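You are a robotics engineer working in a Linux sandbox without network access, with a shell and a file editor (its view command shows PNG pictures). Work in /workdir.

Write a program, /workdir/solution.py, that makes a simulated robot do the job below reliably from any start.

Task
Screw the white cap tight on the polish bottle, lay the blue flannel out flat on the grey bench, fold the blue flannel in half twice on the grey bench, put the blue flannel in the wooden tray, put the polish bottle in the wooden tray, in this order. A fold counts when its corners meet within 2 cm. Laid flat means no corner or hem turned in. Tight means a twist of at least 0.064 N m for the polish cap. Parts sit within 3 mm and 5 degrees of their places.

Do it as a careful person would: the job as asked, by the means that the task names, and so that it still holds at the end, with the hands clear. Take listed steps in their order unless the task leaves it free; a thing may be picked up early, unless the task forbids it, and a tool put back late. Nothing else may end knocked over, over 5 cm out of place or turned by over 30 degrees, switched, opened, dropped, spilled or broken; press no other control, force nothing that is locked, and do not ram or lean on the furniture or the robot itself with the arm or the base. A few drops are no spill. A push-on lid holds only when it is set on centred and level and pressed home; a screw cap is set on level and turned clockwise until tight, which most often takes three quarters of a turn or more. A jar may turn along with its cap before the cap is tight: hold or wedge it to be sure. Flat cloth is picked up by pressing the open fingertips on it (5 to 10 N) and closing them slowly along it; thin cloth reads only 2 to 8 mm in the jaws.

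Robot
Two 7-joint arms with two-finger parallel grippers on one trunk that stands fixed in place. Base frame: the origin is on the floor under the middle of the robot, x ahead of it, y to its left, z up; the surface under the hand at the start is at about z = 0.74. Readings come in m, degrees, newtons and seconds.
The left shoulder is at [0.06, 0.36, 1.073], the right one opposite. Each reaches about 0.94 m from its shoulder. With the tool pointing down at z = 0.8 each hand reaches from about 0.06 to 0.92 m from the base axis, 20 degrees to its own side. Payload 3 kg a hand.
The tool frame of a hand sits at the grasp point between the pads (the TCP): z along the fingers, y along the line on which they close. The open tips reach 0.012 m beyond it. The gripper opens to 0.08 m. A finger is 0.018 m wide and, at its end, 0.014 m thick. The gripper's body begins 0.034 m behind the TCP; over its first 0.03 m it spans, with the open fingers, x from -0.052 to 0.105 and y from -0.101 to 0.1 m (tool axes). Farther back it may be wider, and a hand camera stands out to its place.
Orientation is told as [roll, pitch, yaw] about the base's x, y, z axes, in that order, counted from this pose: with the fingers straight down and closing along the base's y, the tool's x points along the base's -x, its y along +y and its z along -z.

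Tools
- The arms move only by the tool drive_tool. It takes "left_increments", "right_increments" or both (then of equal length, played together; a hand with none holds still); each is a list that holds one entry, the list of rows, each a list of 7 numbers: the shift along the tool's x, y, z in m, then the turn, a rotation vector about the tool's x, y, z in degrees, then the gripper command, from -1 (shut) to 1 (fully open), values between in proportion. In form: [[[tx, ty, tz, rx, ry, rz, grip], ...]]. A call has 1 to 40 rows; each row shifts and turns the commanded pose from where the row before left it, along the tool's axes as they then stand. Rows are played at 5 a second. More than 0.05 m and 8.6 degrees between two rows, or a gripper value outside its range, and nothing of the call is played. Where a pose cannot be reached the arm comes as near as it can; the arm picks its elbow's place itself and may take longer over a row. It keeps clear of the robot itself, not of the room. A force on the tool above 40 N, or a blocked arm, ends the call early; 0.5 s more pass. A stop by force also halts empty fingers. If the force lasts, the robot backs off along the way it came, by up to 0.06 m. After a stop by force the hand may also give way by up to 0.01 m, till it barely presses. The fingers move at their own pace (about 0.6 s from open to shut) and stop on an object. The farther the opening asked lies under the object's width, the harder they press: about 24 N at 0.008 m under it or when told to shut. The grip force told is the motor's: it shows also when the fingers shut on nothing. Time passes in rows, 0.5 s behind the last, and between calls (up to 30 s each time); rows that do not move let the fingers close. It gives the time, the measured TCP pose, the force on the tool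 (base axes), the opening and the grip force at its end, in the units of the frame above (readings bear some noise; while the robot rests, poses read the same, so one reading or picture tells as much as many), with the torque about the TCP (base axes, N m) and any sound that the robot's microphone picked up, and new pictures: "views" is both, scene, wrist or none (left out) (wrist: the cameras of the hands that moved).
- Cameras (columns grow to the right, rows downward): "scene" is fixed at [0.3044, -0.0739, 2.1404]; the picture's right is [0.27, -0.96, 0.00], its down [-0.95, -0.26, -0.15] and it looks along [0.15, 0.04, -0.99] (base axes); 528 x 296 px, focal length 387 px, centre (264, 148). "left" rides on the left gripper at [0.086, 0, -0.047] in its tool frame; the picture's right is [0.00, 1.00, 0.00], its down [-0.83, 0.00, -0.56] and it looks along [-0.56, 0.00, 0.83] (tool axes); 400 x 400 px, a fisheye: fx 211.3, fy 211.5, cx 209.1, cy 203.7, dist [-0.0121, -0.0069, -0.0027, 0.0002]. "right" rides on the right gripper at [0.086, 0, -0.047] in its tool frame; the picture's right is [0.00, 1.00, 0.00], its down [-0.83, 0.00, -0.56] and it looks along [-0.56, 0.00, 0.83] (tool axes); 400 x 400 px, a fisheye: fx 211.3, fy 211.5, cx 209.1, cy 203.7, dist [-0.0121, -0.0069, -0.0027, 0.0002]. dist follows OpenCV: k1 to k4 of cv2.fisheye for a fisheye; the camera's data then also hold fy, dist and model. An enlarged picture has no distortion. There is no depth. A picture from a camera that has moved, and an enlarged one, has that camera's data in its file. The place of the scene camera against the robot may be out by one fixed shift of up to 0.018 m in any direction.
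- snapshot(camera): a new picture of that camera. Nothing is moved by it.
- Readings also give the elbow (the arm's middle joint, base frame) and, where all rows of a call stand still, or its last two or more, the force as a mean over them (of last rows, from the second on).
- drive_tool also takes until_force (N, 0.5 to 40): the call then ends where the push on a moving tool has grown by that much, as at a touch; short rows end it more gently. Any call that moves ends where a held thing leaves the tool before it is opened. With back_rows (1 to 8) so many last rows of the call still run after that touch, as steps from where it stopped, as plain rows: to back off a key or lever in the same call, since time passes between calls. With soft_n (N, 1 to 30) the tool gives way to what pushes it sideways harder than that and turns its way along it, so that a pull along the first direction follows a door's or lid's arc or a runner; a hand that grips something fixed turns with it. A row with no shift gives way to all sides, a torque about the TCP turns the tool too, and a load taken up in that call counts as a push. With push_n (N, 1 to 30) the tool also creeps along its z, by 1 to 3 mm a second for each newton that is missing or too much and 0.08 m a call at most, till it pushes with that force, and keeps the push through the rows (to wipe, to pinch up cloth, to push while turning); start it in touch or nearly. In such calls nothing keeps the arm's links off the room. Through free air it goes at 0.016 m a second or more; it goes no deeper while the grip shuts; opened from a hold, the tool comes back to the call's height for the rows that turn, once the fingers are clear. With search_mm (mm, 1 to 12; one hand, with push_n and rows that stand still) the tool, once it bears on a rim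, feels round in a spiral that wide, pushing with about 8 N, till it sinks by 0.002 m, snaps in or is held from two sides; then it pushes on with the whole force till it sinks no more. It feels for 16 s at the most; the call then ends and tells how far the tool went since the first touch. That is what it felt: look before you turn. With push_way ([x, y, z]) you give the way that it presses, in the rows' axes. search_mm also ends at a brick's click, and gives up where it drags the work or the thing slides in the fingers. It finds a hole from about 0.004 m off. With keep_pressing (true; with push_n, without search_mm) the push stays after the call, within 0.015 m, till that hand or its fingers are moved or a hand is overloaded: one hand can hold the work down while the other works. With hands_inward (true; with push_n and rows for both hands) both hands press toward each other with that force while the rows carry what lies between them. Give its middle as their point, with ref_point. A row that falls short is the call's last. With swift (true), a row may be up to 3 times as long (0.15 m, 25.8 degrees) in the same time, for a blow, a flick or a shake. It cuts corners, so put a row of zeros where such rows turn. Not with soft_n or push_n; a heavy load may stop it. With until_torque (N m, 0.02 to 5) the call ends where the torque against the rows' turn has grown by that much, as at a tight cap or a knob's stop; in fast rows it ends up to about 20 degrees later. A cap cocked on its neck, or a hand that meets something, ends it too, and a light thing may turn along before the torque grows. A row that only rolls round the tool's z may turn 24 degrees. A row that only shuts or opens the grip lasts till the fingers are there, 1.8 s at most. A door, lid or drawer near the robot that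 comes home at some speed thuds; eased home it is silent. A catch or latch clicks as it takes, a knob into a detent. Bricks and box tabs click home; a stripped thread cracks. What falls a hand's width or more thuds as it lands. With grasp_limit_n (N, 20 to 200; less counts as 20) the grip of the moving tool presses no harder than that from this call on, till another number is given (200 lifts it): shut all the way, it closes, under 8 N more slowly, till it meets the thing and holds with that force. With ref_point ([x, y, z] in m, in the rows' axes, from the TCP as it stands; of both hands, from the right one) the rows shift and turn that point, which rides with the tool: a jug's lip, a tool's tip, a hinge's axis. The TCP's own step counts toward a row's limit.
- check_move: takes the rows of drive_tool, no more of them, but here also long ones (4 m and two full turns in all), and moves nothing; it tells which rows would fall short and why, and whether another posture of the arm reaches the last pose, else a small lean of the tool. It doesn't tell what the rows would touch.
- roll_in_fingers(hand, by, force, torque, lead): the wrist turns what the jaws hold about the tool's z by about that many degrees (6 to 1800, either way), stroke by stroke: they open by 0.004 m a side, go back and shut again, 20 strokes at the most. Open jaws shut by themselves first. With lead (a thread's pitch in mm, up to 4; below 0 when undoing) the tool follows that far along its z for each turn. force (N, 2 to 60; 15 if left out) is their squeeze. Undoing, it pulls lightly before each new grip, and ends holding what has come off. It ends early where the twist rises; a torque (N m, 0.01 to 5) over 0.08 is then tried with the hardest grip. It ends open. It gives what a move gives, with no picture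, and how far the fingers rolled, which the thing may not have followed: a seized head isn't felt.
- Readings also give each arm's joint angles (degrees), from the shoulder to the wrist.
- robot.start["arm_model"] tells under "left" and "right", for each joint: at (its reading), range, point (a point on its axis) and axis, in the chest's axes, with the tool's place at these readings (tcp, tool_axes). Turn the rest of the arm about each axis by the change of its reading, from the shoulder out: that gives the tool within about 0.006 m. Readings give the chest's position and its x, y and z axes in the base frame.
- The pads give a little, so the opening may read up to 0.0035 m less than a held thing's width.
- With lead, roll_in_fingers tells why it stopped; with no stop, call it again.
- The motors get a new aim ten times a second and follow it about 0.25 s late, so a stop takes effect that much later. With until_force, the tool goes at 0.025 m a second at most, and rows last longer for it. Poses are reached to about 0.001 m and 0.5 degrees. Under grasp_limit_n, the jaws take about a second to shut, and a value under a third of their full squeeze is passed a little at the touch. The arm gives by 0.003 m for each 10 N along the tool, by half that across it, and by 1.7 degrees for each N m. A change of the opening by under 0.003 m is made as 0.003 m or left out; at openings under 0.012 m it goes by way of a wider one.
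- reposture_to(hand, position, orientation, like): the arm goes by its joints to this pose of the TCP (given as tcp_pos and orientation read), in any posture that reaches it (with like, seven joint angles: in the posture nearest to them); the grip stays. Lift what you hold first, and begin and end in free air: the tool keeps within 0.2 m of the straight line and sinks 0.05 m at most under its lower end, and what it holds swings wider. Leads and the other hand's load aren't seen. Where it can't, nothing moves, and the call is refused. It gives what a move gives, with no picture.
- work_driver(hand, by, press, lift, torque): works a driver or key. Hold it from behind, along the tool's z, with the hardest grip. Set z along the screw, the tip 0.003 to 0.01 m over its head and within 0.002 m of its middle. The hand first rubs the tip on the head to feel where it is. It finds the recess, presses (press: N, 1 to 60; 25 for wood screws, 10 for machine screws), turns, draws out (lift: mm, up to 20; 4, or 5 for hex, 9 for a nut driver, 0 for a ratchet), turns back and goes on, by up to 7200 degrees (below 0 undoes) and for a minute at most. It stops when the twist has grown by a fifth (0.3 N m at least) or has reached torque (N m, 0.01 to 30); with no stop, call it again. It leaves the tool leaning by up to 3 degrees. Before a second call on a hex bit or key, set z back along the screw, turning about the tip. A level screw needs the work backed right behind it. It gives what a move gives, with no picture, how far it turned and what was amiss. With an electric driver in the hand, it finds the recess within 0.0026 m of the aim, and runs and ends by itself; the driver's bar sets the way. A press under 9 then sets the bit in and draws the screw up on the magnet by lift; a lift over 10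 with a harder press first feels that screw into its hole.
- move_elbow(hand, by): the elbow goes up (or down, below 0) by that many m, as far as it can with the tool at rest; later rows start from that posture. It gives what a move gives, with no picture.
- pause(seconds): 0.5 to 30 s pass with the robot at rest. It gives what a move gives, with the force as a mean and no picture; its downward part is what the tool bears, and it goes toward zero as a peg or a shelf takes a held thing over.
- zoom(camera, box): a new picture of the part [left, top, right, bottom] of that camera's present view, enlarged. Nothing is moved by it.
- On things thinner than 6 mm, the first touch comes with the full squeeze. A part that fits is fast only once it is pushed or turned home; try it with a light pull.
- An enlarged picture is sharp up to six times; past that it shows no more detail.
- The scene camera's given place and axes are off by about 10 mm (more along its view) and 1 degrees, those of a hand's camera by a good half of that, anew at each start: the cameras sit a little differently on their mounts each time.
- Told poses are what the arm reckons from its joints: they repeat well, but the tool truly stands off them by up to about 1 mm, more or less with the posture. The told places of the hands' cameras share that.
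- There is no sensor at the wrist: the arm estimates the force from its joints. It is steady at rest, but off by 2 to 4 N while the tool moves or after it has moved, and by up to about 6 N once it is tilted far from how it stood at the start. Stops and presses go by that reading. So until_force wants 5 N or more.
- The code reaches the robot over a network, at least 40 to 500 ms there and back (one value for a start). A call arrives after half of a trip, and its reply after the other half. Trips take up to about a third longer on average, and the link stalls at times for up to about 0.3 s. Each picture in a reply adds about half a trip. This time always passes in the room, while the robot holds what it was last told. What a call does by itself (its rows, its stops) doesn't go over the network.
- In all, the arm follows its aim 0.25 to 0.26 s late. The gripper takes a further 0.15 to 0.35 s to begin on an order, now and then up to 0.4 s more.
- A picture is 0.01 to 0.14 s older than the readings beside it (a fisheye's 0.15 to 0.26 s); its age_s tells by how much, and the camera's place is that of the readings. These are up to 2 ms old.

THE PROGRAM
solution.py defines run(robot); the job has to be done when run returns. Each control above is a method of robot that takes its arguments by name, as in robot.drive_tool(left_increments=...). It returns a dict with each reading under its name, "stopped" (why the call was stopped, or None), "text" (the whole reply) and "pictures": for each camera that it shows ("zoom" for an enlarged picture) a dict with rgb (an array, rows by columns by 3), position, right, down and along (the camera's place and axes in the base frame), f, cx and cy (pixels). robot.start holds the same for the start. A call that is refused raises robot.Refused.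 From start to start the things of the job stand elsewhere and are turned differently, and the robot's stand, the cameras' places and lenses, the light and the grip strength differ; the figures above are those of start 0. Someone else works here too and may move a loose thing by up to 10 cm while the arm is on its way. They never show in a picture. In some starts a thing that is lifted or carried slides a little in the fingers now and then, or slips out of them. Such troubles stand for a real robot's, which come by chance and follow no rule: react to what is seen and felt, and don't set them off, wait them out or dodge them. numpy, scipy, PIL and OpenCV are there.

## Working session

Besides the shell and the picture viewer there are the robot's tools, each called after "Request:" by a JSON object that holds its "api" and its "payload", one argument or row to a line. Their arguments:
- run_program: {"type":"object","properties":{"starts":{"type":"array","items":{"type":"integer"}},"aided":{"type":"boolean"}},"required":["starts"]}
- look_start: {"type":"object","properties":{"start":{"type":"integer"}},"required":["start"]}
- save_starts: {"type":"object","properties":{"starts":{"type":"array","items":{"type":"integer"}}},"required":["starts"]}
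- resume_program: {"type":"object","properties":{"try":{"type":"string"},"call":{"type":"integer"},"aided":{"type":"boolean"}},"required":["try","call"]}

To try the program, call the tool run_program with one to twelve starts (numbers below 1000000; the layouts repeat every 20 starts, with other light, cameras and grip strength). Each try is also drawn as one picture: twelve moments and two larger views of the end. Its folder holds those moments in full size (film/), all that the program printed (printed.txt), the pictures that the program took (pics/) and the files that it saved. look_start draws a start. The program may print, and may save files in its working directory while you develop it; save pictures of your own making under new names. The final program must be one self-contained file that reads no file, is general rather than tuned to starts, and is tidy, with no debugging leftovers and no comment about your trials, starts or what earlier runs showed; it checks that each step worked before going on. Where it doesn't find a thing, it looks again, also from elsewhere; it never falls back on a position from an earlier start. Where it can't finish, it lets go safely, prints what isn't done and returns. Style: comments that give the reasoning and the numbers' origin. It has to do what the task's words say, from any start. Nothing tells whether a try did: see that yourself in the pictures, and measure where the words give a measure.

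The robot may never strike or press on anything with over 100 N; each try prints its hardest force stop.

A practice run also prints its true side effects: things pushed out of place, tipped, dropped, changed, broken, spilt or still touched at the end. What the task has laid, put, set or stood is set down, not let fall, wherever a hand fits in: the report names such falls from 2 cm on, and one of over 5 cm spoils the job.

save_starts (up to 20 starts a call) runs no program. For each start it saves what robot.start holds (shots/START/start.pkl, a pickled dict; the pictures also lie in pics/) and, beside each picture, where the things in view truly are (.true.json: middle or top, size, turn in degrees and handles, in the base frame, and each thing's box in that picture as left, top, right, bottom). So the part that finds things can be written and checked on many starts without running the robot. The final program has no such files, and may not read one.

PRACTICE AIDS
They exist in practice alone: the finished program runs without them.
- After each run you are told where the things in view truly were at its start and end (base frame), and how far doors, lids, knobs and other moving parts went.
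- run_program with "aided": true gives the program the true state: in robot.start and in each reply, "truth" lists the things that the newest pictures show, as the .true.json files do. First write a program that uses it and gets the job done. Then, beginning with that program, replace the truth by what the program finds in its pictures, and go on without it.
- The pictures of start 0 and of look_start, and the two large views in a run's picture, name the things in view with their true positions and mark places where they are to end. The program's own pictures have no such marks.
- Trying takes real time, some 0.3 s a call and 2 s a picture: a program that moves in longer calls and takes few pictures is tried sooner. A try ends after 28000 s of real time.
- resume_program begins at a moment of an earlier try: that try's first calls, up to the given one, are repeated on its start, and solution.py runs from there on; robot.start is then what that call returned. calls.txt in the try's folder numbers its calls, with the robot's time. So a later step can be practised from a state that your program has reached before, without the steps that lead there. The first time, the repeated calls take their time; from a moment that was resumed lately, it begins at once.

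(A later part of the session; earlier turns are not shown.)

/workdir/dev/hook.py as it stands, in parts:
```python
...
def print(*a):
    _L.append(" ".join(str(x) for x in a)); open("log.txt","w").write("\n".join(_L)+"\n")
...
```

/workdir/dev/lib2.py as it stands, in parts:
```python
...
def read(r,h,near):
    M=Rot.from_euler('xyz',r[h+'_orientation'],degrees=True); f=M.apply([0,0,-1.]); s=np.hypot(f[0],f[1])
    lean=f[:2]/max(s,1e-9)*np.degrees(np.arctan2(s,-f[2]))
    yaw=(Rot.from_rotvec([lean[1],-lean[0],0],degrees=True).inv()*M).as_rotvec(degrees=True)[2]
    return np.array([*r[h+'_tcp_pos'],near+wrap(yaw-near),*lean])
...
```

Request:
{"api": "run_program", "payload": {
  "starts": [494,517,525,544,567,590,613,626,655,661,682,700],
  "aided": true
}}

```text
start 494: the program ran to its end; ended at 235 s after 91 calls; force stops 0; side effects: none; picture: runs/034_start494/film.png
truly, at the start (base frame, m): polish bottle middle [0.339, -0.012, 0.792], turned -171.0 degrees; polish cap middle [0.35, 0.172, 0.748], turned 135.0 degrees; blue flannel middle [0.538, -0.293, 0.763], its own corners [[0.432, -0.298, 0.742], [0.521, -0.297, 0.741], [0.703, -0.276, 0.741], [0.468, -0.177, 0.741]], 30% lying open; grey bench top [0.695, 0.168, 0.74], turned -90.0 degrees; care tray top [0.559, 0.051, 0.745], turned -82.0 degrees; wooden tray middle [0.559, 0.051, 0.752], turned -82.0 degrees; black power plug middle [0.463, 0.238, 0.745], turned -170.0 degrees; white power plug middle [0.413, 0.231, 0.745], turned -168.0 degrees; orange patch plug middle [0.363, 0.272, 0.746], turned -160.0 degrees; white power lead middle [0.413, 0.34, 0.742]; black power lead middle [0.463, 0.39, 0.742]; orange patch lead middle [0.363, 0.375, 0.743]; blue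 patch plug middle [0.313, 0.355, 0.746], turned -162.0 degrees; white power plug middle [0.413, 0.449, 0.745], turned -167.0 degrees
truly, at the end (base frame, m): polish bottle middle [0.339, -0.012, 0.792], turned -171.0 degrees; polish cap middle [0.35, 0.172, 0.748], turned 135.0 degrees; blue flannel middle [0.61, 0.061, 0.752], its own corners [[0.525, -0.031, 0.755], [0.585, -0.036, 0.746], [0.591, -0.053, 0.75], [0.514, -0.041, 0.748]], 30% lying open; grey bench top [0.695, 0.168, 0.74], turned -90.0 degrees; care tray top [0.559, 0.051, 0.745], turned -82.0 degrees; orange patch plug middle [0.363, 0.272, 0.746], turned -160.0 degrees; white power lead middle [0.413, 0.34, 0.742]; orange patch lead middle [0.363, 0.375, 0.743]; blue patch plug middle [0.313, 0.355, 0.746], turned -162.0 degrees; white power plug middle [0.413, 0.231, 0.745], turned -168.0 degrees; black power lead middle [0.463, 0.39, 0.742]; black power plug middle [0.463, 0.238, 0.745], turned -170.0 degrees; white power plug middle [0.413, 0.449, 0.745], turned -167.0 degrees; orange patch plug middle [0.363, 0.478, 0.746], turned -160.0 degrees; black power plug middle [0.413, 0.528, 0.745], turned -170.0 degrees; blue patch lead middle [0.313, 0.535, 0.743]

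start 517: the program ran to its end; ended at 177 s after 73 calls; force stops 0; side effects: care flannel is still touched; picture: runs/034_start517/film.png
truly, at the start (base frame, m): polish bottle middle [0.34, 0.04, 0.792], turned -111.0 degrees; polish cap middle [0.374, -0.279, 0.748], turned -169.0 degrees; blue flannel middle [0.497, -0.388, 0.76], its own corners [[0.417, -0.354, 0.741], [0.493, -0.399, 0.741], [0.645, -0.44, 0.741], [0.486, -0.247, 0.744]], 30% lying open; grey bench top [0.695, 0.068, 0.74], turned -90.0 degrees; care tray top [0.634, -0.026, 0.745], turned -91.0 degrees; wooden tray middle [0.634, -0.026, 0.752], turned -91.0 degrees; black power plug middle [0.463, 0.138, 0.745], turned -170.0 degrees; white power plug middle [0.413, 0.131, 0.745], turned -168.0 degrees; black power lead middle [0.463, 0.29, 0.742]; white power lead middle [0.413, 0.24, 0.742]; wiring chart middle [0.834, 0.435, 0.948], turned -90.0 degrees; orange patch plug middle [0.363, 0.172, 0.746], turned -160.0 degrees; pedalboard middle [0.606, 0.435, 0.78], turned -90.0 degrees; orange patch lead middle [0.363, 0.275, 0.743]; white power plug middle [0.413, 0.349, 0.745], turned -167.0 degrees
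truly, at the end (base frame, m): blue flannel middle [0.514, -0.283, 0.746], its own corners [[0.361, -0.34, 0.746], [0.646, -0.376, 0.744], [0.648, -0.407, 0.743], [0.373, -0.382, 0.746]], 50% lying open; grey bench top [0.695, 0.068, 0.74], turned -90.0 degrees; care tray top [0.634, -0.026, 0.745], turned -91.0 degrees; wooden tray middle [0.634, -0.026, 0.752], turned -91.0 degrees

start 525: the program ran to its end; ended at 249 s after 102 calls; force stops 0; side effects: none; picture: runs/034_start525/film.png
truly, at the start (base frame, m): polish bottle middle [0.4, 0.237, 0.792], turned 36.0 degrees; polish cap middle [0.41, 0.013, 0.748], turned 6.0 degrees; blue flannel middle [0.506, -0.22, 0.761], its own corners [[0.414, -0.228, 0.741], [0.495, -0.26, 0.741], [0.653, -0.213, 0.742], [0.443, -0.087, 0.741]], 26% lying open; grey bench top [0.695, 0.268, 0.74], turned -90.0 degrees; care tray top [0.633, 0.154, 0.745], turned -90.0 degrees; black power plug middle [0.463, 0.338, 0.745], turned -170.0 degrees; white power plug middle [0.413, 0.331, 0.745], turned -168.0 degrees; orange patch plug middle [0.363, 0.372, 0.746], turned -160.0 degrees; white power lead middle [0.413, 0.44, 0.742]; black power lead middle [0.463, 0.49, 0.742]; orange patch lead middle [0.363, 0.475, 0.743]; blue patch plug middle [0.313, 0.455, 0.746], turned -162.0 degrees; wooden tray middle [0.633, 0.154, 0.752], turned -90.0 degrees; white power plug middle [0.413, 0.549, 0.745], turned -167.0 degrees; orange patch plug middle [0.363, 0.578, 0.746], turned -160.0 degrees
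truly, at the end (base frame, m): polish bottle middle [0.4, 0.237, 0.792], turned 36.0 degrees; polish cap middle [0.458, 0.046, 0.748], turned 66.0 degrees; blue flannel middle [0.68, 0.124, 0.753], its own corners [[0.577, 0.098, 0.751], [0.724, -0.006, 0.741], [0.742, -0.025, 0.741], [0.577, 0.077, 0.747]], 30% lying open; grey bench top [0.695, 0.268, 0.74], turned -90.0 degrees; care tray top [0.633, 0.154, 0.745], turned -90.0 degrees; white power plug middle [0.413, 0.331, 0.745], turned -168.0 degrees; orange patch plug middle [0.363, 0.372, 0.746], turned -160.0 degrees; black power plug middle [0.463, 0.338, 0.745], turned -170.0 degrees; black power lead middle [0.463, 0.49, 0.742]; wooden tray middle [0.633, 0.154, 0.752], turned -90.0 degrees; blue patch lead middle [0.313, 0.635, 0.743]; pedalboard middle [0.606, 0.635, 0.78], turned -90.0 degrees; orange patch plug middle [0.363, 0.692, 0.746], turned -160.0 degrees

start 544: the program ran to its end; ended at 247 s after 127 calls; force stops 0; side effects: none; picture: runs/034_start544/film.png
truly, at the start (base frame, m): polish bottle middle [0.369, -0.094, 0.792], turned 57.0 degrees; polish cap middle [0.367, -0.018, 0.748], turned -88.0 degrees; blue flannel middle [0.528, -0.339, 0.76], its own corners [[0.443, -0.304, 0.741], [0.52, -0.339, 0.741], [0.641, -0.416, 0.741], [0.529, -0.196, 0.742]], 27% lying open; grey bench top [0.745, 0.118, 0.74], turned -90.0 degrees; care tray top [0.617, -0.018, 0.745], turned -87.0 degrees; black power plug middle [0.513, 0.188, 0.745], turned -170.0 degrees; white power plug middle [0.463, 0.181, 0.745], turned -168.0 degrees; wooden tray middle [0.617, -0.018, 0.752], turned -87.0 degrees; orange patch plug middle [0.413, 0.222, 0.746],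 turned -160.0 degrees; white power lead middle [0.463, 0.29, 0.742]; black power lead middle [0.513, 0.34, 0.742]
truly, at the end (base frame, m): polish bottle middle [0.369, -0.094, 0.792], turned 57.0 degrees; polish cap middle [0.367, -0.018, 0.748], turned -88.0 degrees; blue flannel middle [0.522, -0.332, 0.741], its own corners [[0.711, -0.497, 0.746], [0.721, -0.191, 0.741], [0.333, -0.165, 0.742], [0.323, -0.47, 0.741]], 100% lying open; grey bench top [0.745, 0.118, 0.74], turned -90.0 degrees; care tray top [0.617, -0.018, 0.745], turned -87.0 degrees; wooden tray middle [0.617, -0.018, 0.752], turned -87.0 degrees; tailpiece middle [0.675, -0.765, 0.747], turned -94.0 degrees; pickup ring middle [0.795, -0.748, 0.744], turned -87.0 degrees; silver pickup middle [0.91, -0.75, 0.752], turned -93.0 degrees; saddle bridge middle [0.675, -0.83, 0.746], turned -85.0 degrees; pickup ring middle [0.795, -0.828, 0.744], turned -92.0 degrees; string stock case middle [1.075, -0.375, 0.8], turned -96.0 degrees; black power plug middle [0.513, 0.188, 0.745], turned -170.0 degrees; yellow wire reel middle [1.095, -0.115, 0.765], turned -90.0 degrees; red wire reel middle [1.065, -0.015, 0.765], turned -90.0 degrees; black pickup middle [0.91, -0.825, 0.752], turned -86.0 degrees

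start 567: the program ran to its end; ended at 273 s after 105 calls; force stops 0; side effects: none; picture: runs/034_start567/film.png
truly, at the start (base frame, m): polish bottle middle [0.481, -0.01, 0.792], turned -101.0 degrees; polish cap middle [0.36, 0.113, 0.748], turned 0.0 degrees; blue flannel middle [0.601, -0.403, 0.761], its own corners [[0.482, -0.393, 0.741], [0.585, -0.45, 0.741], [0.736, -0.438, 0.741], [0.574, -0.265, 0.741]], 28% lying open; grey bench top [0.745, 0.118, 0.74], turned -90.0 degrees; care tray top [0.717, 0.012, 0.745], turned -79.0 degrees; black power plug middle [0.513, 0.188, 0.745], turned -170.0 degrees; white power plug middle [0.463, 0.181, 0.745], turned -168.0 degrees; wooden tray middle [0.717, 0.012, 0.752], turned -79.0 degrees; black power lead middle [0.513, 0.34, 0.742]; white power lead middle [0.463, 0.29, 0.742]; orange patch plug middle [0.413, 0.222, 0.746], turned -160.0 degrees; orange patch lead middle [0.413, 0.325, 0.743]; white power plug middle [0.463, 0.399, 0.745], turned -167.0 degrees; pedalboard middle [0.656, 0.485, 0.78], turned -90.0 degrees; wiring chart middle [0.884, 0.485, 0.948], turned -90.0 degrees; blue patch plug middle [0.363, 0.305, 0.746], turned -162.0 degrees
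truly, at the end (base frame, m): polish bottle middle [0.481, -0.01, 0.792], turned -101.0 degrees; polish cap middle [0.36, 0.113, 0.748], turned 0.0 degrees; blue flannel middle [0.661, 0.003, 0.754], its own corners [[0.594, -0.103, 0.746], [0.666, -0.11, 0.764], [0.617, -0.074, 0.746], [0.605, -0.09, 0.746]], 28% lying open; grey bench top [0.745, 0.118, 0.74], turned -90.0 degrees; care tray top [0.717, 0.012, 0.745], turned -79.0 degrees; blue patch plug middle [0.363, 0.305, 0.746], turned -162.0 degrees; orange patch lead middle [0.413, 0.325, 0.743]; orange patch plug middle [0.413, 0.428, 0.746], turned -160.0 degrees; white power lead middle [0.463, 0.29, 0.742]; orange patch plug middle [0.413, 0.222, 0.746], turned -160.0 degrees; white power plug middle [0.463, 0.399, 0.745], turned -167.0 degrees; black power lead middle [0.513, 0.34, 0.742]; blue patch lead middle [0.363, 0.485, 0.743]; black power plug middle [0.463, 0.478, 0.745], turned -170.0 degrees; white power plug middle [0.463, 0.181, 0.745], turned -168.0 degrees; black power plug middle [0.513, 0.188, 0.745], turned -170.0 degrees

start 590: the program ran to its end; ended at 285 s after 105 calls; force stops 0; side effects: none; picture: runs/034_start590/film.png
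truly, at the start (base frame, m): polish bottle middle [0.317, 0.033, 0.792], turned -2.0 degrees; polish cap middle [0.322, -0.068, 0.748], turned -65.0 degrees; blue flannel middle [0.526, -0.468, 0.763], its own corners [[0.434, -0.427, 0.75], [0.52, -0.465, 0.741], [0.678, -0.508, 0.741], [0.493, -0.341, 0.741]], 29% lying open; grey bench top [0.695, 0.068, 0.74], turned -90.0 degrees; care tray top [0.544, -0.04, 0.745], turned -93.0 degrees; white power plug middle [0.413, 0.131, 0.745], turned -168.0 degrees; orange patch plug middle [0.363, 0.172, 0.746], turned -160.0 degrees; black power plug middle [0.463, 0.138, 0.745], turned -170.0 degrees; wooden tray middle [0.544, -0.04, 0.752], turned -93.0 degrees; white power lead middle [0.413, 0.24, 0.742]; blue patch plug middle [0.313, 0.255, 0.746], turned -162.0 degrees
truly, at the end (base frame, m): polish bottle middle [0.317, 0.033, 0.792], turned -2.0 degrees; polish cap middle [0.322, -0.068, 0.748], turned -65.0 degrees; blue flannel middle [0.604, -0.052, 0.753], its own corners [[0.51, -0.12, 0.756], [0.552, -0.146, 0.746], [0.525, -0.131, 0.747], [0.519, -0.135, 0.746]], 25% lying open; grey bench top [0.695, 0.068, 0.74], turned -90.0 degrees; care tray top [0.544, -0.04, 0.745], turned -93.0 degrees; orange patch plug middle [0.363, 0.378, 0.746], turned -160.0 degrees; white power plug middle [0.413, 0.349, 0.745], turned -167.0 degrees; orange patch lead middle [0.363, 0.275, 0.743]; blue patch plug middle [0.313, 0.255, 0.746], turned -162.0 degrees; black power lead middle [0.463, 0.29, 0.742]; black power plug middle [0.413, 0.428, 0.745], turned -170.0 degrees; white power lead middle [0.413, 0.24, 0.742]; blue patch lead middle [0.313, 0.435, 0.743]; black power plug middle [0.463, 0.442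, 0.745], turned -170.0 degrees; orange patch plug middle [0.363, 0.172, 0.746], turned -160.0 degrees; white power plug middle [0.413, 0.131, 0.745], turned -168.0 degrees

start 613: the program ran to its end; ended at 337 s after 163 calls; force stops 0; side effects: none; picture: runs/034_start613/film.png
truly, at the start (base frame, m): polish bottle middle [0.458, 0.246, 0.792], turned 60.0 degrees; polish cap middle [0.438, -0.029, 0.748], turned 97.0 degrees; blue flannel middle [0.611, -0.255, 0.762], its own corners [[0.509, -0.25, 0.741], [0.598, -0.299, 0.741], [0.744, -0.275, 0.742], [0.568, -0.139, 0.742]], 26% lying open; grey bench top [0.845, 0.218, 0.74], turned -90.0 degrees; care tray top [0.723, 0.083, 0.745], turned -85.0 degrees; white power plug middle [0.563, 0.281, 0.745], turned -168.0 degrees; orange patch plug middle [0.513, 0.322, 0.746], turned -160.0 degrees; black power plug middle [0.613, 0.288, 0.745], turned -170.0 degrees; white power lead middle [0.563, 0.39, 0.742]; blue patch plug middle [0.463, 0.405, 0.746], turned -162.0 degrees; orange patch lead middle [0.513, 0.425, 0.743]; black power lead middle [0.613, 0.44, 0.742]; wooden tray middle [0.723, 0.083, 0.752], turned -85.0 degrees; white power plug middle [0.563, 0.499, 0.745], turned -167.0 degrees; orange patch plug middle [0.513, 0.528, 0.746], turned -160.0 degrees
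truly, at the end (base frame, m): polish bottle middle [0.458, 0.246, 0.792], turned 60.0 degrees; polish cap middle [0.443, -0.022, 0.748], turned 113.0 degrees; blue flannel middle [0.607, -0.299, 0.741], its own corners [[0.451, -0.494, 0.746], [0.757, -0.492, 0.744], [0.761, -0.108, 0.746], [0.456, -0.103, 0.745]], 98% lying open; grey bench top [0.845, 0.218, 0.74], turned -90.0 degrees; care tray top [0.723, 0.084, 0.745], turned -85.0 degrees; wooden tray middle [0.723, 0.084, 0.752], turned -85.0 degrees; pickup ring middle [0.895, -0.648, 0.744], turned -87.0 degrees; pickup ring middle [0.895, -0.728, 0.744], turned -92.0 degrees; silver pickup middle [1.01, -0.65, 0.752], turned -93.0 degrees; black pickup middle [1.01, -0.725, 0.752], turned -86.0 degrees; black power plug middle [0.613, 0.288, 0.745], turned -170.0 degrees; white power plug middle [0.563, 0.281, 0.745], turned -168.0 degrees

start 626: the program ran to its end; ended at 261 s after 134 calls; force stops 3, the hardest at 40 N; side effects: none; picture: runs/034_start626/film.png
truly, at the start (base frame, m): polish bottle middle [0.388, -0.249, 0.792], turned -69.0 degrees; polish cap middle [0.295, 0.136, 0.748], turned -64.0 degrees; blue flannel middle [0.446, -0.411, 0.761], its own corners [[0.353, -0.383, 0.741], [0.434, -0.452, 0.741], [0.58, -0.476, 0.741], [0.445, -0.323, 0.742]], 27% lying open; grey bench top [0.695, 0.068, 0.74], turned -90.0 degrees; care tray top [0.507, -0.062, 0.745], turned -84.0 degrees; wooden tray middle [0.507, -0.062, 0.752], turned -84.0 degrees; black power plug middle [0.463, 0.138, 0.745], turned -170.0 degrees; white power plug middle [0.413, 0.131, 0.745], turned -168.0 degrees; orange patch plug middle [0.363, 0.172, 0.746], turned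 -160.0 degrees; white power lead middle [0.413, 0.24, 0.742]
truly, at the end (base frame, m): polish bottle middle [0.351, -0.237, 0.792], turned -56.0 degrees; polish cap middle [0.295, 0.136, 0.748], turned -64.0 degrees; blue flannel middle [0.43, -0.39, 0.759], its own corners [[0.36, -0.448, 0.741], [0.363, -0.386, 0.746], [0.484, -0.539, 0.743], [0.388, -0.378, 0.744]], 24% lying open; grey bench top [0.695, 0.068, 0.74], turned -90.0 degrees; care tray top [0.507, -0.062, 0.745], turned -84.0 degrees; orange patch plug middle [0.363, 0.378, 0.746], turned -160.0 degrees; orange patch lead middle [0.363, 0.275, 0.743]; blue patch plug middle [0.313, 0.255, 0.746], turned -162.0 degrees; black power lead middle [0.463, 0.29, 0.742]; white power lead middle [0.413, 0.24, 0.742]; blue patch lead middle [0.313, 0.435, 0.743]; orange patch plug middle [0.363, 0.172, 0.746], turned -160.0 degrees; pedalboard middle [0.606, 0.435, 0.78], turned -90.0 degrees

start 655: the program ran to its end; ended at 285 s after 131 calls; force stops 2, the hardest at 40 N; side effects: none; picture: runs/034_start655/film.png
truly, at the start (base frame, m): polish bottle middle [0.301, -0.013, 0.792], turned 111.0 degrees; polish cap middle [0.374, 0.247, 0.748], turned 87.0 degrees; blue flannel middle [0.481, -0.213, 0.761], its own corners [[0.385, -0.225, 0.741], [0.477, -0.272, 0.741], [0.612, -0.255, 0.744], [0.468, -0.115, 0.741]], 29% lying open; grey bench top [0.695, 0.268, 0.74], turned -90.0 degrees; care tray top [0.609, 0.136, 0.745], turned -97.0 degrees; black power plug middle [0.463, 0.338, 0.745], turned -170.0 degrees; wooden tray middle [0.609, 0.136, 0.752], turned -97.0 degrees; white power plug middle [0.413, 0.331, 0.745], turned -168.0 degrees;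 orange patch plug middle [0.363, 0.372, 0.746], turned -160.0 degrees; white power lead middle [0.413, 0.44, 0.742]; black power lead middle [0.463, 0.49, 0.742]; orange patch lead middle [0.363, 0.475, 0.743]; white power plug middle [0.413, 0.549, 0.745], turned -167.0 degrees; blue patch plug middle [0.313, 0.455, 0.746], turned -162.0 degrees; pedalboard middle [0.606, 0.635, 0.78], turned -90.0 degrees; orange patch plug middle [0.363, 0.578, 0.746], turned -160.0 degrees
truly, at the end (base frame, m): polish bottle middle [0.301, -0.013, 0.792], turned 111.0 degrees; polish cap middle [0.374, 0.247, 0.748], turned 87.0 degrees; blue flannel middle [0.595, -0.236, 0.747], its own corners [[0.599, -0.06, 0.742], [0.511, -0.344, 0.741], [0.639, -0.32, 0.741], [0.447, -0.133, 0.755]], 43% lying open; grey bench top [0.695, 0.268, 0.74], turned -90.0 degrees; care tray top [0.609, 0.136, 0.745], turned -97.0 degrees; wooden tray middle [0.609, 0.136, 0.752], turned -97.0 degrees; yellow wire reel middle [1.045, 0.035, 0.765], turned -90.0 degrees; red wire reel middle [1.015, 0.135, 0.765], turned -90.0 degrees; black power plug middle [0.463, 0.338, 0.745], turned -170.0 degrees; white power plug middle [0.413, 0.331, 0.745], turned -168.0 degrees

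start 661: the program ran to its end; ended at 257 s after 107 calls; force stops 0; side effects: none; picture: runs/034_start661/film.png
truly, at the start (base frame, m): polish bottle middle [0.41, 0.143, 0.792], turned 175.0 degrees; polish cap middle [0.323, -0.166, 0.748], turned -79.0 degrees; blue flannel middle [0.58, -0.366, 0.763], its own corners [[0.465, -0.386, 0.742], [0.584, -0.436, 0.741], [0.711, -0.37, 0.742], [0.541, -0.248, 0.742]], 26% lying open; grey bench top [0.745, 0.118, 0.74], turned -90.0 degrees; care tray top [0.617, 0.022, 0.745], turned -88.0 degrees; black power plug middle [0.513, 0.188, 0.745], turned -170.0 degrees; white power plug middle [0.463, 0.181, 0.745], turned -168.0 degrees; orange patch plug middle [0.413, 0.222, 0.746], turned -160.0 degrees; white power lead middle [0.463, 0.29, 0.742]; wooden tray middle [0.617, 0.022, 0.752], turned -88.0 degrees; black power lead middle [0.513, 0.34, 0.742]; orange patch lead middle [0.413, 0.325, 0.743]; blue patch plug middle [0.363, 0.305, 0.746], turned -162.0 degrees; white power plug middle [0.463, 0.399, 0.745], turned -167.0 degrees; orange patch plug middle [0.413, 0.428, 0.746], turned -160.0 degrees; black power plug middle [0.463, 0.478, 0.745], turned -170.0 degrees
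truly, at the end (base frame, m): polish bottle middle [0.41, 0.143, 0.792], turned 175.0 degrees; polish cap middle [0.462, -0.127, 0.748], turned -34.0 degrees; blue flannel middle [0.676, -0.217, 0.745], its own corners [[0.595, -0.323, 0.745], [0.619, -0.282, 0.741], [0.618, -0.314, 0.741], [0.582, -0.312, 0.741]], 30% lying open; grey bench top [0.745, 0.118, 0.74], turned -90.0 degrees; care tray top [0.619, 0.012, 0.745], turned -88.0 degrees; blue patch plug middle [0.363, 0.305, 0.746], turned -162.0 degrees; orange patch lead middle [0.413, 0.325, 0.743]; white power lead middle [0.463, 0.29, 0.742]; orange patch plug middle [0.413, 0.222, 0.746], turned -160.0 degrees; black power lead middle [0.513, 0.34, 0.742]; blue patch lead middle [0.363, 0.485, 0.743]; white power plug middle [0.463, 0.181, 0.745], turned -168.0 degrees; black power plug middle [0.513, 0.188, 0.745], turned -170.0 degrees; wooden tray middle [0.619, 0.012, 0.752], turned -88.0 degrees; pedalboard middle [0.656, 0.485, 0.78], turned -90.0 degrees

start 682: the program ran to its end; ended at 210 s after 113 calls; force stops 0; side effects: none; picture: runs/034_start682/film.png
truly, at the start (base frame, m): polish bottle middle [0.516, -0.016, 0.792], turned 176.0 degrees; polish cap middle [0.501, 0.062, 0.748], turned 168.0 degrees; blue flannel middle [0.626, -0.328, 0.762], its own corners [[0.529, -0.381, 0.741], [0.64, -0.358, 0.741], [0.775, -0.292, 0.741], [0.554, -0.228, 0.741]], 30% lying open; grey bench top [0.795, 0.168, 0.74], turned -90.0 degrees; care tray top [0.748, 0.082, 0.745], turned -91.0 degrees; white power plug middle [0.513, 0.231, 0.745], turned -168.0 degrees; black power plug middle [0.563, 0.238, 0.745], turned -170.0 degrees; orange patch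 plug middle [0.463, 0.272, 0.746], turned -160.0 degrees; white power lead middle [0.513, 0.34, 0.742]; wooden tray middle [0.748, 0.082, 0.752], turned -91.0 degrees; orange patch lead middle [0.463, 0.375, 0.743]; blue patch plug middle [0.413, 0.355, 0.746], turned -162.0 degrees; black power lead middle [0.563, 0.39, 0.742]; white power plug middle [0.513, 0.449, 0.745], turned -167.0 degrees
truly, at the end (base frame, m): polish bottle middle [0.516, -0.016, 0.792], turned 176.0 degrees; polish cap middle [0.501, 0.062, 0.748], turned 168.0 degrees; blue flannel middle [0.691, -0.152, 0.744], its own corners [[0.512, -0.037, 0.741], [0.487, -0.262, 0.741], [0.872, -0.32, 0.747], [0.819, -0.089, 0.747]], 73% lying open; grey bench top [0.795, 0.168, 0.74], turned -90.0 degrees; care tray top [0.748, 0.083, 0.745], turned -91.0 degrees; blue patch plug middle [0.413, 0.355, 0.746], turned -162.0 degrees; orange patch plug middle [0.463, 0.272, 0.746], turned -160.0 degrees; orange patch lead middle [0.463, 0.375, 0.743]; white power lead middle [0.513, 0.34, 0.742]; orange patch plug middle [0.463, 0.478, 0.746], turned -160.0 degrees; wooden tray middle [0.748, 0.083, 0.752], turned -91.0 degrees; string stock case middle [1.125, -0.325, 0.8], turned -96.0 degrees; black power lead middle [0.563, 0.39, 0.742]; yellow wire reel middle [1.145, -0.065, 0.765], turned -90.0 degrees; blue patch lead middle [0.413, 0.535, 0.743]; red wire reel middle [1.115, 0.035, 0.765], turned -90.0 degrees

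start 700: the program ran to its end; ended at 253 s after 104 calls; force stops 0; side effects: none; picture: runs/034_start700/film.png
truly, at the start (base frame, m): polish bottle middle [0.394, -0.174, 0.792], turned -141.0 degrees; polish cap middle [0.394, -0.019, 0.748], turned 93.0 degrees; blue flannel middle [0.525, -0.335, 0.76], its own corners [[0.427, -0.298, 0.741], [0.526, -0.342, 0.741], [0.657, -0.385, 0.745], [0.472, -0.205, 0.742]], 30% lying open; grey bench top [0.745, 0.118, 0.74], turned -90.0 degrees; care tray top [0.637, -0.014, 0.745], turned -102.0 degrees; black power plug middle [0.513, 0.188, 0.745], turned -170.0 degrees; white power plug middle [0.463, 0.181, 0.745], turned -168.0 degrees; wooden tray middle [0.637, -0.014, 0.752], turned -102.0 degrees; orange patch plug middle [0.413, 0.222, 0.746], turned -160.0 degrees; white power lead middle [0.463, 0.29, 0.742]; black power lead middle [0.513, 0.34, 0.742]; orange patch lead middle [0.413, 0.325, 0.743]; blue patch plug middle [0.363, 0.305, 0.746], turned -162.0 degrees; white power plug middle [0.463, 0.399, 0.745], turned -167.0 degrees
truly, at the end (base frame, m): polish bottle middle [0.405, -0.074, 0.792], turned -153.0 degrees; polish cap middle [0.394, -0.019, 0.748], turned 93.0 degrees; blue flannel middle [0.696, -0.016, 0.752], its own corners [[0.596, -0.075, 0.752], [0.626, -0.09, 0.746], [0.611, -0.112, 0.749], [0.601, -0.095, 0.749]], 26% lying open; grey bench top [0.745, 0.118, 0.74], turned -90.0 degrees; care tray top [0.637, -0.014, 0.745], turned -102.0 degrees; white power lead middle [0.463, 0.29, 0.742]; orange patch plug middle [0.413, 0.222, 0.746], turned -160.0 degrees; white power plug middle [0.463, 0.399, 0.745], turned -167.0 degrees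; black power lead middle [0.513, 0.34, 0.742]; white power plug middle [0.463, 0.181, 0.745], turned -168.0 degrees; black power plug middle [0.513, 0.188, 0.745], turned -170.0 degrees; black power plug middle [0.513, 0.492, 0.745], turned -170.0 degrees; wooden tray middle [0.637, -0.014, 0.752], turned -102.0 degrees; pedalboard middle [0.656, 0.485, 0.78], turned -90.0 degrees
```

```bash
cd /workdir; python3 dev/st.py '034*' 'fold|scoop|nip|hang|down|tray' 'variant|trouble' | sed -E "s/'drag': 0.13, 'off': 0.0, 'span2': 0.046, //; s/'tilt': 6.5, 'zt': 0.818, //" | cut -c1-140
```

```text
== 034_start494
  # variant {'how': 'scoop', 'lean': 30, 'nip': 0.0055, 'hems': 0.3, 'back': 0.005} 0.36
 hang    0.09 top222 z35,44,11,32 0-3 (5,-1) 1-2 (12,-8) w2.5 w2.8
 down    0.5 top29 z9,2,4,1 0-3 (11,-8) 1-2 (17,28) w2.5 w3.0
 fold1   0.52 top18 z8,2,4,1 0-3 (12,-8) 1-2 (17,28) w29.9
 scoop   0.47 top47 z26,4,3,1 0-3 (9,-3) 1-2 (21,27) w3.0
 hang    0.13 top197 z75,54,66,57 (-2,1) (58,50) (35,19) at (439,-334) MAX 80 w2.3 w3.0
 down    0.28 top44 z16,1,5,1 (11,5) (67,19) (79,-6) at (584,-294) MAX 79 w2.5 w3.0
 fold2   0.3 top35 z5,1,5,1 (13,3) (68,20) (79,-6) at (584,-298) MAX 79 w30.1
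 scoop   0.27 top44 z9,1,5,3 (13,3) (70,15) (80,-11) at (581,-306) MAX 80 w4.8
 down    0.26 top46 z14,6,10,7 (11,6) (70,6) (76,-12) at (515,-41) MAX 77 w4.8
 tray    0.3 top40 z15,6,10,8 (11,10) (71,5) (77,-12) at (514,-41) MAX 77 w35.7
== 034_start517
  # variant {'how': 'nip', 'lean': 25, 'nip': 0.0055, 'hems': 0.3, 'back': 0.008} 0.36
 hang    0.09 top224 z45,44,13,16 0-3 (-16,-4) 1-2 (-12,0) w2.1 w2.8
 down    0.51 top27 z12,4,6,6 0-3 (-9,25) 1-2 (-10,29) w2.4 w2.8
 fold1   0.52 top22 z12,5,6,5 0-3 (-9,25) 1-2 (-10,29) w29.7
 nip     0.5 top34 z8,4,4,1 0-3 (-16,27) 1-2 (-1,32) w2.8
  FAILED the flannel is not in both hands
== 034_start525
  # variant {'how': 'scoop', 'lean': 60, 'nip': 0.002, 'hems': 0.3, 'back': 0.005} 0.36
 hang    0.08 top224 z48,50,14,34 0-3 (-5,-7) 1-2 (3,-6) w2.9 w2.6
 down    0.49 top27 z6,2,11,1 0-3 (2,14) 1-2 (5,25) w2.9 w2.6
 fold1   0.52 top17 z6,2,11,1 0-3 (2,14) 1-2 (5,25) w29.6
 scoop   0.47 top36 z11,2,1,1 0-3 (-1,16) 1-2 (10,28) w3.4
 hang    0.13 top187 z61,55,58,54 (-28,8) (41,21) (30,-4) at (475,-196) MAX 70 w2.3 w3.4
 down    0.28 top33 z6,2,1,1 (4,15) (65,-7) (72,-35) at (618,-188) MAX 84 w2.3 w3.2
 fold2   0.29 top33 z6,2,1,1 (4,14) (64,-8) (71,-35) at (618,-188) MAX 83 w30.3
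 scoop   0.27 top60 z6,2,1,1 (5,14) (66,-11) (72,-39) at (618,-191) MAX 85 w3.2
 down    0.29 top61 z11,1,1,7 (1,21) (148,-83) (167,-102) at (576,77) MAX 206 w3.2
 tray    0.3 top44 z11,1,1,7 (0,21) (147,-83) (165,-102) at (577,77) MAX 206 w79.7
== 034_start544
  # variant {'how': 'nip', 'lean': 25, 'nip': 0.002, 'hems': 0.3, 'back': 0.008} 0.36
  FAILED the flannel is not laid flat
== 034_start567
  # variant {'how': 'scoop', 'lean': 30, 'nip': 0.0055, 'hems': 0.3, 'back': 0.005} 0.38199999
 hang    0.11 top225 z38,52,32,37 0-3 (-16,-4) 1-2 (-13,-10) w2.3 w2.2
 down    0.47 top29 z2,3,5,1 0-3 (-13,-14) 1-2 (-16,12) w2.3 w2.2
 fold1   0.48 top30 z2,3,4,1 0-3 (-13,-14) 1-2 (-17,11) w30.2
 scoop   0.46 top36 z2,4,4,1 0-3 (-12,-15) 1-2 (-17,9) w3.2
 hang    0.13 top187 z57,62,6,64 (-6,-19) (53,6) (74,54) at (449,-385) MAX 119 w2.2 w3.1
 down    0.26 top40 z1,15,1,1 (-9,-18) (53,-15) (8,21) at (628,-340) MAX 63 w2.2 w3.1
 fold2   0.27 top38 z1,13,1,1 (-10,-17) (53,-17) (9,22) at (627,-341) MAX 64 w30.1
 scoop   0.25 top67 z1,13,1,1 (-11,-16) (53,-21) (11,21) at (620,-347) MAX 65 w3.6
 down    0.25 top65 z6,24,6,6 (-11,-14) (60,-19) (12,16) at (605,-90) MAX 73 w3.6
 tray    0.28 top52 z6,24,6,6 (-11,-13) (61,-20) (12,16) at (605,-90) MAX 74 w36.2
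== 034_start590
  # variant {'how': 'nip', 'lean': 25, 'nip': 0.0055, 'hems': 0.3, 'back': 0.008} 0.36
 hang    0.08 top225 z47,44,13,42 0-3 (-2,-7) 1-2 (7,-9) w2.3 w2.5
 down    0.48 top29 z22,4,3,14 0-3 (2,13) 1-2 (7,23) w2.5 w2.5
 fold1   0.51 top22 z22,4,3,14 0-3 (2,12) 1-2 (7,23) w29.7
 nip     0.47 top34 z20,3,1,8 0-3 (0,13) 1-2 (10,22) w2.5
 hang    0.08 top189 z30,30,25,29 (2,17) (24,28) (20,0) at (365,-375) MAX 36 w2.3 w2.5
 down    0.25 top36 z17,1,3,5 (-4,16) (14,36) (2,6) at (521,-384) MAX 38 w2.3 w2.8
 fold2   0.27 top32 z16,1,3,2 (-6,14) (12,36) (1,6) at (522,-384) MAX 37 w29.7
 scoop   0.25 top53 z17,1,2,2 (-5,16) (14,32) (2,7) at (521,-390) MAX 34 w4.6
 down    0.23 top51 z16,6,7,6 (-8,15) (34,-11) (7,4) at (518,-135) MAX 50 w4.6
 tray    0.25 top39 z16,6,7,6 (-9,15) (33,-11) (6,4) at (519,-135) MAX 50 w36.1
== 034_start613
  # variant {'how': 'scoop', 'lean': 60, 'nip': 0.002, 'hems': 0.3, 'back': 0.005} 0.43
  FAILED the flannel is not laid flat
== 034_start626
  # variant {'how': 'nip', 'lean': 25, 'nip': 0.002, 'hems': 0.3, 'back': 0.008} 0.36
  # trouble stopped in row 1 (left hand): the force on the tool passed its limit at 40 N (the readings are from after the stop); the command
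  65 hang_and_lay:830 t130+4.9(23) l[0.26, -0.269, 1.124][10, -9, -136]  (row 15: the arm would meet the other arm; short by 0.016 m and 2.0
  # trouble a pose was out of reach
  # trouble the flannel is not in both hands
  # trouble stopped in row 3 (left hand): the force on the tool passed its limit at 40 N (the readings are from after the stop) (hand on the
  FAILED the flannel is not laid flat
== 034_start655
  # variant {'how': 'scoop', 'lean': 30, 'nip': 0.0055, 'hems': 0.0, 'back': 0.005} 0.36
  # trouble stopped in row 2 (left hand): the force on the tool passed its limit at 40 N (the readings are from after the stop); the command
  66 hang_and_lay:807 t145+1.3(7) r[0.592, -0.085, 0.785][-7, 0, -146] w (row 2: joint 3, 7 at its end (1 is at the shoulder); short by 0.00
  # trouble a pose was out of reach
  # trouble stopped in row 2 (left hand): the force on the tool passed its limit at 40 N (the readings are from after the stop); the command
  FAILED the flannel is not laid flat
== 034_start661
  # variant {'how': 'nip', 'lean': 25, 'nip': 0.0055, 'hems': 0.0, 'back': 0.008} 0.36
 hang    0.11 top224 z37,46,11,34 0-3 (1,-4) 1-2 (7,-11) w2.4 w2.4
 down    0.49 top28 z9,2,4,1 0-3 (8,-10) 1-2 (13,29) w2.4 w2.4
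 fold1   0.51 top25 z9,2,4,1 0-3 (8,-10) 1-2 (13,29) w30.5
 nip     0.48 top31 z8,1,3,1 0-3 (12,-12) 1-2 (19,27) w4.3
 hang    0.08 top185 z31,30,39,12 (0,-18) (24,29) (15,-6) at (433,-318) MAX 52 w3.6 w4.3
 down    0.28 top35 z7,1,1,4 (13,-12) (36,30) (36,-2) at (583,-312) MAX 48 w3.6 w4.3
 fold2   0.3 top29 z5,1,1,1 (13,-11) (37,30) (36,-2) at (582,-312) MAX 47 w30.2
 scoop   0.3 top29 z5,1,1,1 (13,-11) (37,30) (36,-2) at (582,-312) MAX 47 w0.0
 down    0.3 top29 z5,1,1,1 (13,-11) (37,30) (36,-2) at (582,-312) MAX 47 w0.0
 tray    0.3 top29 z5,1,1,1 (13,-11) (37,30) (36,-2) at (582,-312) MAX 47 w79.4
== 034_start682
  # variant {'how': 'scoop', 'lean': 60, 'nip': 0.002, 'hems': 0.0, 'back': 0.005} 0.447999999
  FAILED the flannel is not laid flat
== 034_start700
  # variant {'how': 'nip', 'lean': 25, 'nip': 0.002, 'hems': 0.0, 'back': 0.008} 0.36
 hang    0.09 top224 z56,44,12,35 0-3 (-9,-1) 1-2 (-2,-2) w2.7 w2.7
 down    0.49 top28 z7,7,10,4 0-3 (-1,12) 1-2 (3,28) w2.7 w2.7
 fold1   0.51 top17 z7,7,10,4 0-3 (0,12) 1-2 (3,28) w29.6
 nip     0.5 top17 z6,6,8,3 0-3 (-2,13) 1-2 (9,29) w0.0
 nip     0.47 top41 z6,7,7,2 0-3 (-6,14) 1-2 (12,26) w3.1
 hang    0.09 top195 z47,43,48,48 (6,15) (38,16) (24,-18) at (351,-315) MAX 41 w2.3 w3.1
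 down    0.25 top40 z8,1,1,4 (1,15) (21,13) (2,-14) at (524,-346) MAX 33 w2.3 w3.1
 fold2   0.27 top23 z7,1,2,3 (1,15) (21,14) (3,-14) at (523,-346) MAX 33 w30.4
 scoop   0.24 top54 z7,1,2,3 (2,15) (23,13) (3,-14) at (522,-338) MAX 33 w4.3
 down    0.23 top58 z12,6,9,10 (-5,21) (25,6) (10,-17) at (601,-96) MAX 40 w4.3
 tray    0.26 top49 z12,6,9,9 (-5,20) (25,5) (10,-17) at (601,-95) MAX 40 w36.3
```

```bash
cd /workdir; cat > dev/t11.py <<'EOF'
import glob,re,ast,numpy as np
rows=[]
for f in sorted(glob.glob('/workdir/runs/0[3][1-9]*/log.txt')):
    L=open(f).read().split('\n'); C=None; P={}; H=None
    for l in L:
        m=re.match(r'S (\w+) (\[\[.*\]\])',l)
        if m and m[1] in('flat','look'): C=np.array(ast.literal_eval(m[2]))[:,:2]*1000; P={}; Z=np.array(ast.literal_eval(m[2]))[:,2]*1000
        k=re.match(r'\d+ fold_once\S+ \S+ ([lr])(\[.*?\]).*stopped in',l)
        if k: P[k[1]]=np.array(ast.literal_eval(k[2]))[:2]*1000
        if m and m[1]=='hang' and H is None: H=np.array(ast.literal_eval(m[2]))*1000
        if m and m[1]=='fold1' and len(P)==2:
            D=np.array(ast.literal_eval(m[2]))*1000
            o=np.argsort([(np.degrees(np.arctan2(*(p-C.mean(0))[::-1]))-90)%360 for p in C]); C=C[o]; D=D[o]
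            H=H[o] if H is not None else D*0
            hems=C[0]+C[3]-C[1]-C[2]; u=C[2]+C[3]-C[0]-C[1]; sk=hems@u/np.linalg.norm(u)/np.linalg.norm(hems)
            for h,a,b in(('l',0,3),('r',1,2)):
                u=(C[b]-C[a]); n=np.linalg.norm(u); u/=n
                rows.append((round((P[h]-(C[a]+C[b])/2)@u,1),round((P[h]-C[a])@u,1),h,f.split('/')[-2],round(n),round(H[a,2]-H[b,2]),np.round(D[a,:2]-D[b,:2]).tolist(),round(sk,3)))
            break
for h in 'lr':
  for r in sorted(r for r in rows if r[2]==h): print(*r)
EOF
python3 dev/t11.py
```

```text
-7.8 189.3 l 034_start700 394 21 [0.0, 12.0] -0.029
-6.6 186.3 l 034_start517 386 29 [-9.0, 25.0] -0.037
-6.3 190.2 l 034_start525 393 14 [2.0, 14.0] -0.031
-5.5 190.7 l 033_start324 392 12 [-15.0, 13.0] -0.015
-3.2 189.3 l 034_start590 385 5 [2.0, 12.0] -0.041
-2.7 193.1 l 034_start494 392 3 [12.0, -8.0] -0.03
-2.5 190.4 l 034_start661 386 3 [8.0, -10.0] -0.045
-2.4 192.8 l 033_start290 390 1 [-10.0, -7.0] -0.025
-2.1 194.5 l 033_start465 393 7 [-12.0, -10.0] -0.036
-1.3 190.8 l 033_start437 384 4 [-13.0, -5.0] -0.043
-0.3 196.9 l 033_start274 394 5 [3.0, -10.0] -0.03
0.3 197.0 l 031_start134 393 0 [-5.0, -7.0] -0.027
0.4 193.6 l 033_start353 386 3 [-9.0, -4.0] -0.01
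1.2 196.3 l 033_start307 390 3 [-11.0, -14.0] -0.044
1.8 195.9 l 031_start70 388 0 [-11.0, -3.0] -0.023
1.8 196.0 l 031_start49 389 0 [8.0, -10.0] -0.024
1.9 198.4 l 031_start27 393 0 [2.0, -8.0] -0.029
4.0 199.1 l 031_start209 390 0 [6.0, -17.0] -0.03
5.0 201.5 l 031_start234 393 0 [11.0, -5.0] -0.028
5.8 193.6 l 034_start567 376 1 [-13.0, -14.0] -0.059
7.7 199.2 l 031_start197 383 0 [3.0, -9.0] -0.047
-12.9 182.1 r 034_start590 390 31 [7.0, 23.0] -0.041
-12.1 185.1 r 034_start517 394 31 [-10.0, 29.0] -0.037
-11.8 184.4 r 034_start661 392 35 [13.0, 29.0] -0.045
-11.6 182.5 r 034_start700 388 32 [3.0, 28.0] -0.029
-10.5 185.3 r 031_start234 392 0 [15.0, 29.0] -0.028
-10.3 181.0 r 034_start525 383 36 [5.0, 25.0] -0.031
-9.8 186.2 r 034_start494 392 33 [17.0, 28.0] -0.03
-8.9 186.7 r 031_start49 391 0 [13.0, 26.0] -0.024
-8.0 187.7 r 034_start567 391 20 [-17.0, 11.0] -0.059
-8.0 188.6 r 031_start134 393 0 [-4.0, 9.0] -0.027
-7.6 187.1 r 031_start197 389 0 [8.0, 20.0] -0.047
-6.7 189.3 r 033_start274 392 22 [8.0, 24.0] -0.03
-6.6 190.4 r 033_start465 394 6 [-12.0, -6.0] -0.036
-6.3 190.3 r 033_start307 393 5 [-10.0, -5.0] -0.044
-6.2 189.4 r 031_start209 391 0 [3.0, 14.0] -0.03
-6.1 191.1 r 033_start437 394 -1 [-12.0, -6.0] -0.043
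-5.9 188.3 r 031_start27 388 0 [4.0, 17.0] -0.029
-4.4 190.7 r 033_start324 390 8 [-7.0, 6.0] -0.015
-2.8 193.2 r 031_start70 392 0 [-9.0, -7.0] -0.023
-2.6 193.3 r 033_start290 392 -3 [-11.0, -9.0] -0.025
0.6 196.7 r 033_start353 392 1 [-6.0, -7.0] -0.01
```

```bash
cd /workdir; for s in 544 613 682; do echo "== $s"; grep -E "^take|apart|# sheet|rub:|draw_on|turn_out" runs/034_start$s/log.txt | sed -E 's/\[\[.*//' | cut -c1-110 | grep -vE "^[0-9]+ (rub|draw_on|turn_out).*(0\.86|0\.88)\]" ; done; python3 dev/keeps.py 6 250 look '034_start544' '034_start613' '034_start682'
```

```text
== 544
# sheet [0.186, 0.169, 0.025] [0.014, 0.073, 0.009, 0.01] [0.014, 0.073, 0.009, 0.01] 
take right 0 [0.643, -0.412] [-0.34, 0.94] 0.4948939707482468
take left -90 [0.527, -0.196] [0.399, -0.917] 0.7445330444441918
apart 0.25529999999999997 {'left': 0.0027, 'right': 0.0022}
# sheet [0.385, 0.31, 0.003] [0.004, 0.004, 0.007, 0.012] [0.0, 0.0, 0.007, 0.0] 
40 turn_out:876 t84+4.4(4) r[0.688, -0.448, 0.859][0, 0, 43] w34.3 F[0, 0, 1]  
# sheet [0.387, 0.31, 0.007] [0.003, 0.004, 0.014, 0.012] [0.0, 0.0, 0.014, 0.0] 
# sheet [0.386, 0.31, 0.014] [0.003, 0.004, 0.021, 0.013] [0.0, 0.0, 0.021, 0.0] 
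56 turn_out:876 t112+3.4(2) r[0.679, -0.428, 0.859][0, 0, 43] w34.0 F[0, -1, 0]  
# sheet [0.386, 0.31, 0.008] [0.003, 0.003, 0.018, 0.013] [0.0, 0.0, 0.018, 0.0] 
take right 0 [0.734, -0.195] [-0.831, -0.557] 0.6988982593494792
take right -90 [0.74, -0.183] [-0.765, -0.643] 1.6323497786435914
take left 0 [0.363, -0.147] [0.657, -0.753] 0.42518352462931364
apart 0.348 {'left': 0.0024, 'right': 0.0024}
# sheet [0.31, 0.391, 0.004] [0.003, 0.005, 0.019, 0.006] [0.0, 0.0, 0.019, 0.0] 
take right 0 [0.67, -0.22] [-0.769, -0.639] 0.4943401456221911
take left -90 [0.365, -0.21] [0.672, -0.74] 0.40952628735186625
apart 0.25680000000000003 {'left': 0.0024, 'right': 0.0027}
== 613
# sheet [0.186, 0.184, 0.024] [0.008, 0.056, 0.019, 0.026] [0.008, 0.056, 0.019, 0.026] 
take right 0 [0.747, -0.276] [-0.749, 0.662] 0.8645236013555018
take left -90 [0.604, -0.129] [0.092, -0.996] 3.0
apart 0.2134 {'left': 0.0026, 'right': 0.0026}
# sheet [0.366, 0.263, 0.014] [0.0, 0.003, 0.022, 0.023] [0.0, 0.0, 0.022, 0.023] 
take right 0 [0.782, -0.059] [-0.786, -0.619] 3.0
take right -90 [0.772, -0.041] [-0.548, -0.837] 2.0839773537467603
take left 0 [0.444, -0.053] [0.75, -0.661] 0.5976520790803359
apart 0.3201 {'left': 0.0029, 'right': 0.0026}
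# sheet [0.308, 0.388, 0.022] [0.007, 0.004, 0.033, 0.005] [0.0, 0.0, 0.033, 0.0] 
take right 0 [0.76, -0.103] [-0.751, -0.66] 0.7725471441727249
take left -90 [0.451, -0.091] [0.657, -0.753] 0.8030084537103918
apart 0.2648 {'left': 0.0029, 'right': 0.0026}
# sheet [0.396, 0.312, 0.012] [0.013, 0.01, 0.004, 0.017] [0.0, 0.0, 0.0, 0.017] 
112 draw_on:904 t228+1.8(4) r[0.807, -0.246, 0.754][0, 0, 0] w80.0 F[-3, 0, 8]  
113 draw_on:905 t230+1.2(2) r[0.807, -0.246, 0.856][0, 0, 0] w80.0 F[1, 0, 0]  
# sheet [0.393, 0.31, 0.005] [0.002, 0.006, 0.002, 0.018] [0.0, 0.0, 0.0, 0.018] 
126 rub:864 t264+4.4(13) r[0.822, -0.096, 0.755][0, -5, 16] w0.0 F[-1, -2, 5]  
127 rub:865 t266+1.4(4) r[0.821, -0.096, 0.858][0, -5, 16] w0.0 F[1, -1, -1]  
# sheet [0.377, 0.291, 0.026] [0.009, 0.006, 0.037, 0.027] [0.0, 0.0, 0.037, 0.027] 
take right 0 [0.828, -0.086] [-0.628, -0.779] 0.9713547496459818
take right -90 [0.829, -0.098] [-0.637, -0.771] 0.7528259012731596
take left 0 [0.508, -0.037] [0.659, -0.752] 0.43174324208464376
apart 0.3453 {'left': 0.0026, 'right': 0.0026}
== 682
# sheet [0.199, 0.189, 0.035] [0.008, 0.069, 0.012, 0.057] [0.008, 0.069, 0.012, 0.057] 
take right 90 [0.535, -0.238] [0.988, -0.157] 0.8478503353615334
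# sheet [0.728, 0.127, 0.025] [0.028, 1.609, 0.094, 0.011] [0.028, 1.609, 0.094, 0.011] 
take right 0 [0.766, -0.226] [-0.989, -0.147] 0.32476494386615745
take left -90 [0.514, -0.146] [0.507, -0.862] 2.3256232867606217
apart 0.2319 {'left': 0.0024, 'right': 0.0022}
# sheet [0.388, 0.305, 0.014] [0.004, 0.007, 0.006, 0.023] [0.004, 0.007, 0.0, 0.023] 
60 turn_out:879 t116+6.4(19) r[0.674, -0.153, 0.861][0, 0, 130] w34.1 F[3, -1, -1]  
64 rub:864 t129+5.8(19) r[0.797, -0.053, 0.756][0, -3, 19] w0.0 F[-2, -2, 5]  
65 rub:865 t131+1.4(5) r[0.797, -0.052, 0.856][0, -3, 19] w0.0 F[2, -1, -2]  
# sheet [0.384, 0.235, 0.041] [0.019, 0.004, 0.009, 0.052] [0.019, 0.0, 0.009, 0.052] 
take right 0 [0.887, -0.136] [-0.89, -0.456] 3.0
take right -90 [0.889, -0.149] [-0.91, -0.415] 2.290622792897543
# sheet [0.383, 0.24, 0.024] [0.03, 0.001, 0.023, 0.038] [0.03, 0.0, 0.023, 0.038] 
take right 0 [0.892, -0.153] [-0.911, -0.413] 2.755617487223109
take right -90 [0.891, -0.168] [-0.932, -0.361] 2.1883421409803256
# sheet [0.38, 0.245, 0.025] [0.035, 0.002, 0.031, 0.03] [0.035, 0.0, 0.031, 0.03] 
take right 0 [0.893, -0.17] [-0.937, -0.348] 2.315198204098596
take right -90 [0.89, -0.184] [-0.945, -0.328] 2.2050548239891308
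```

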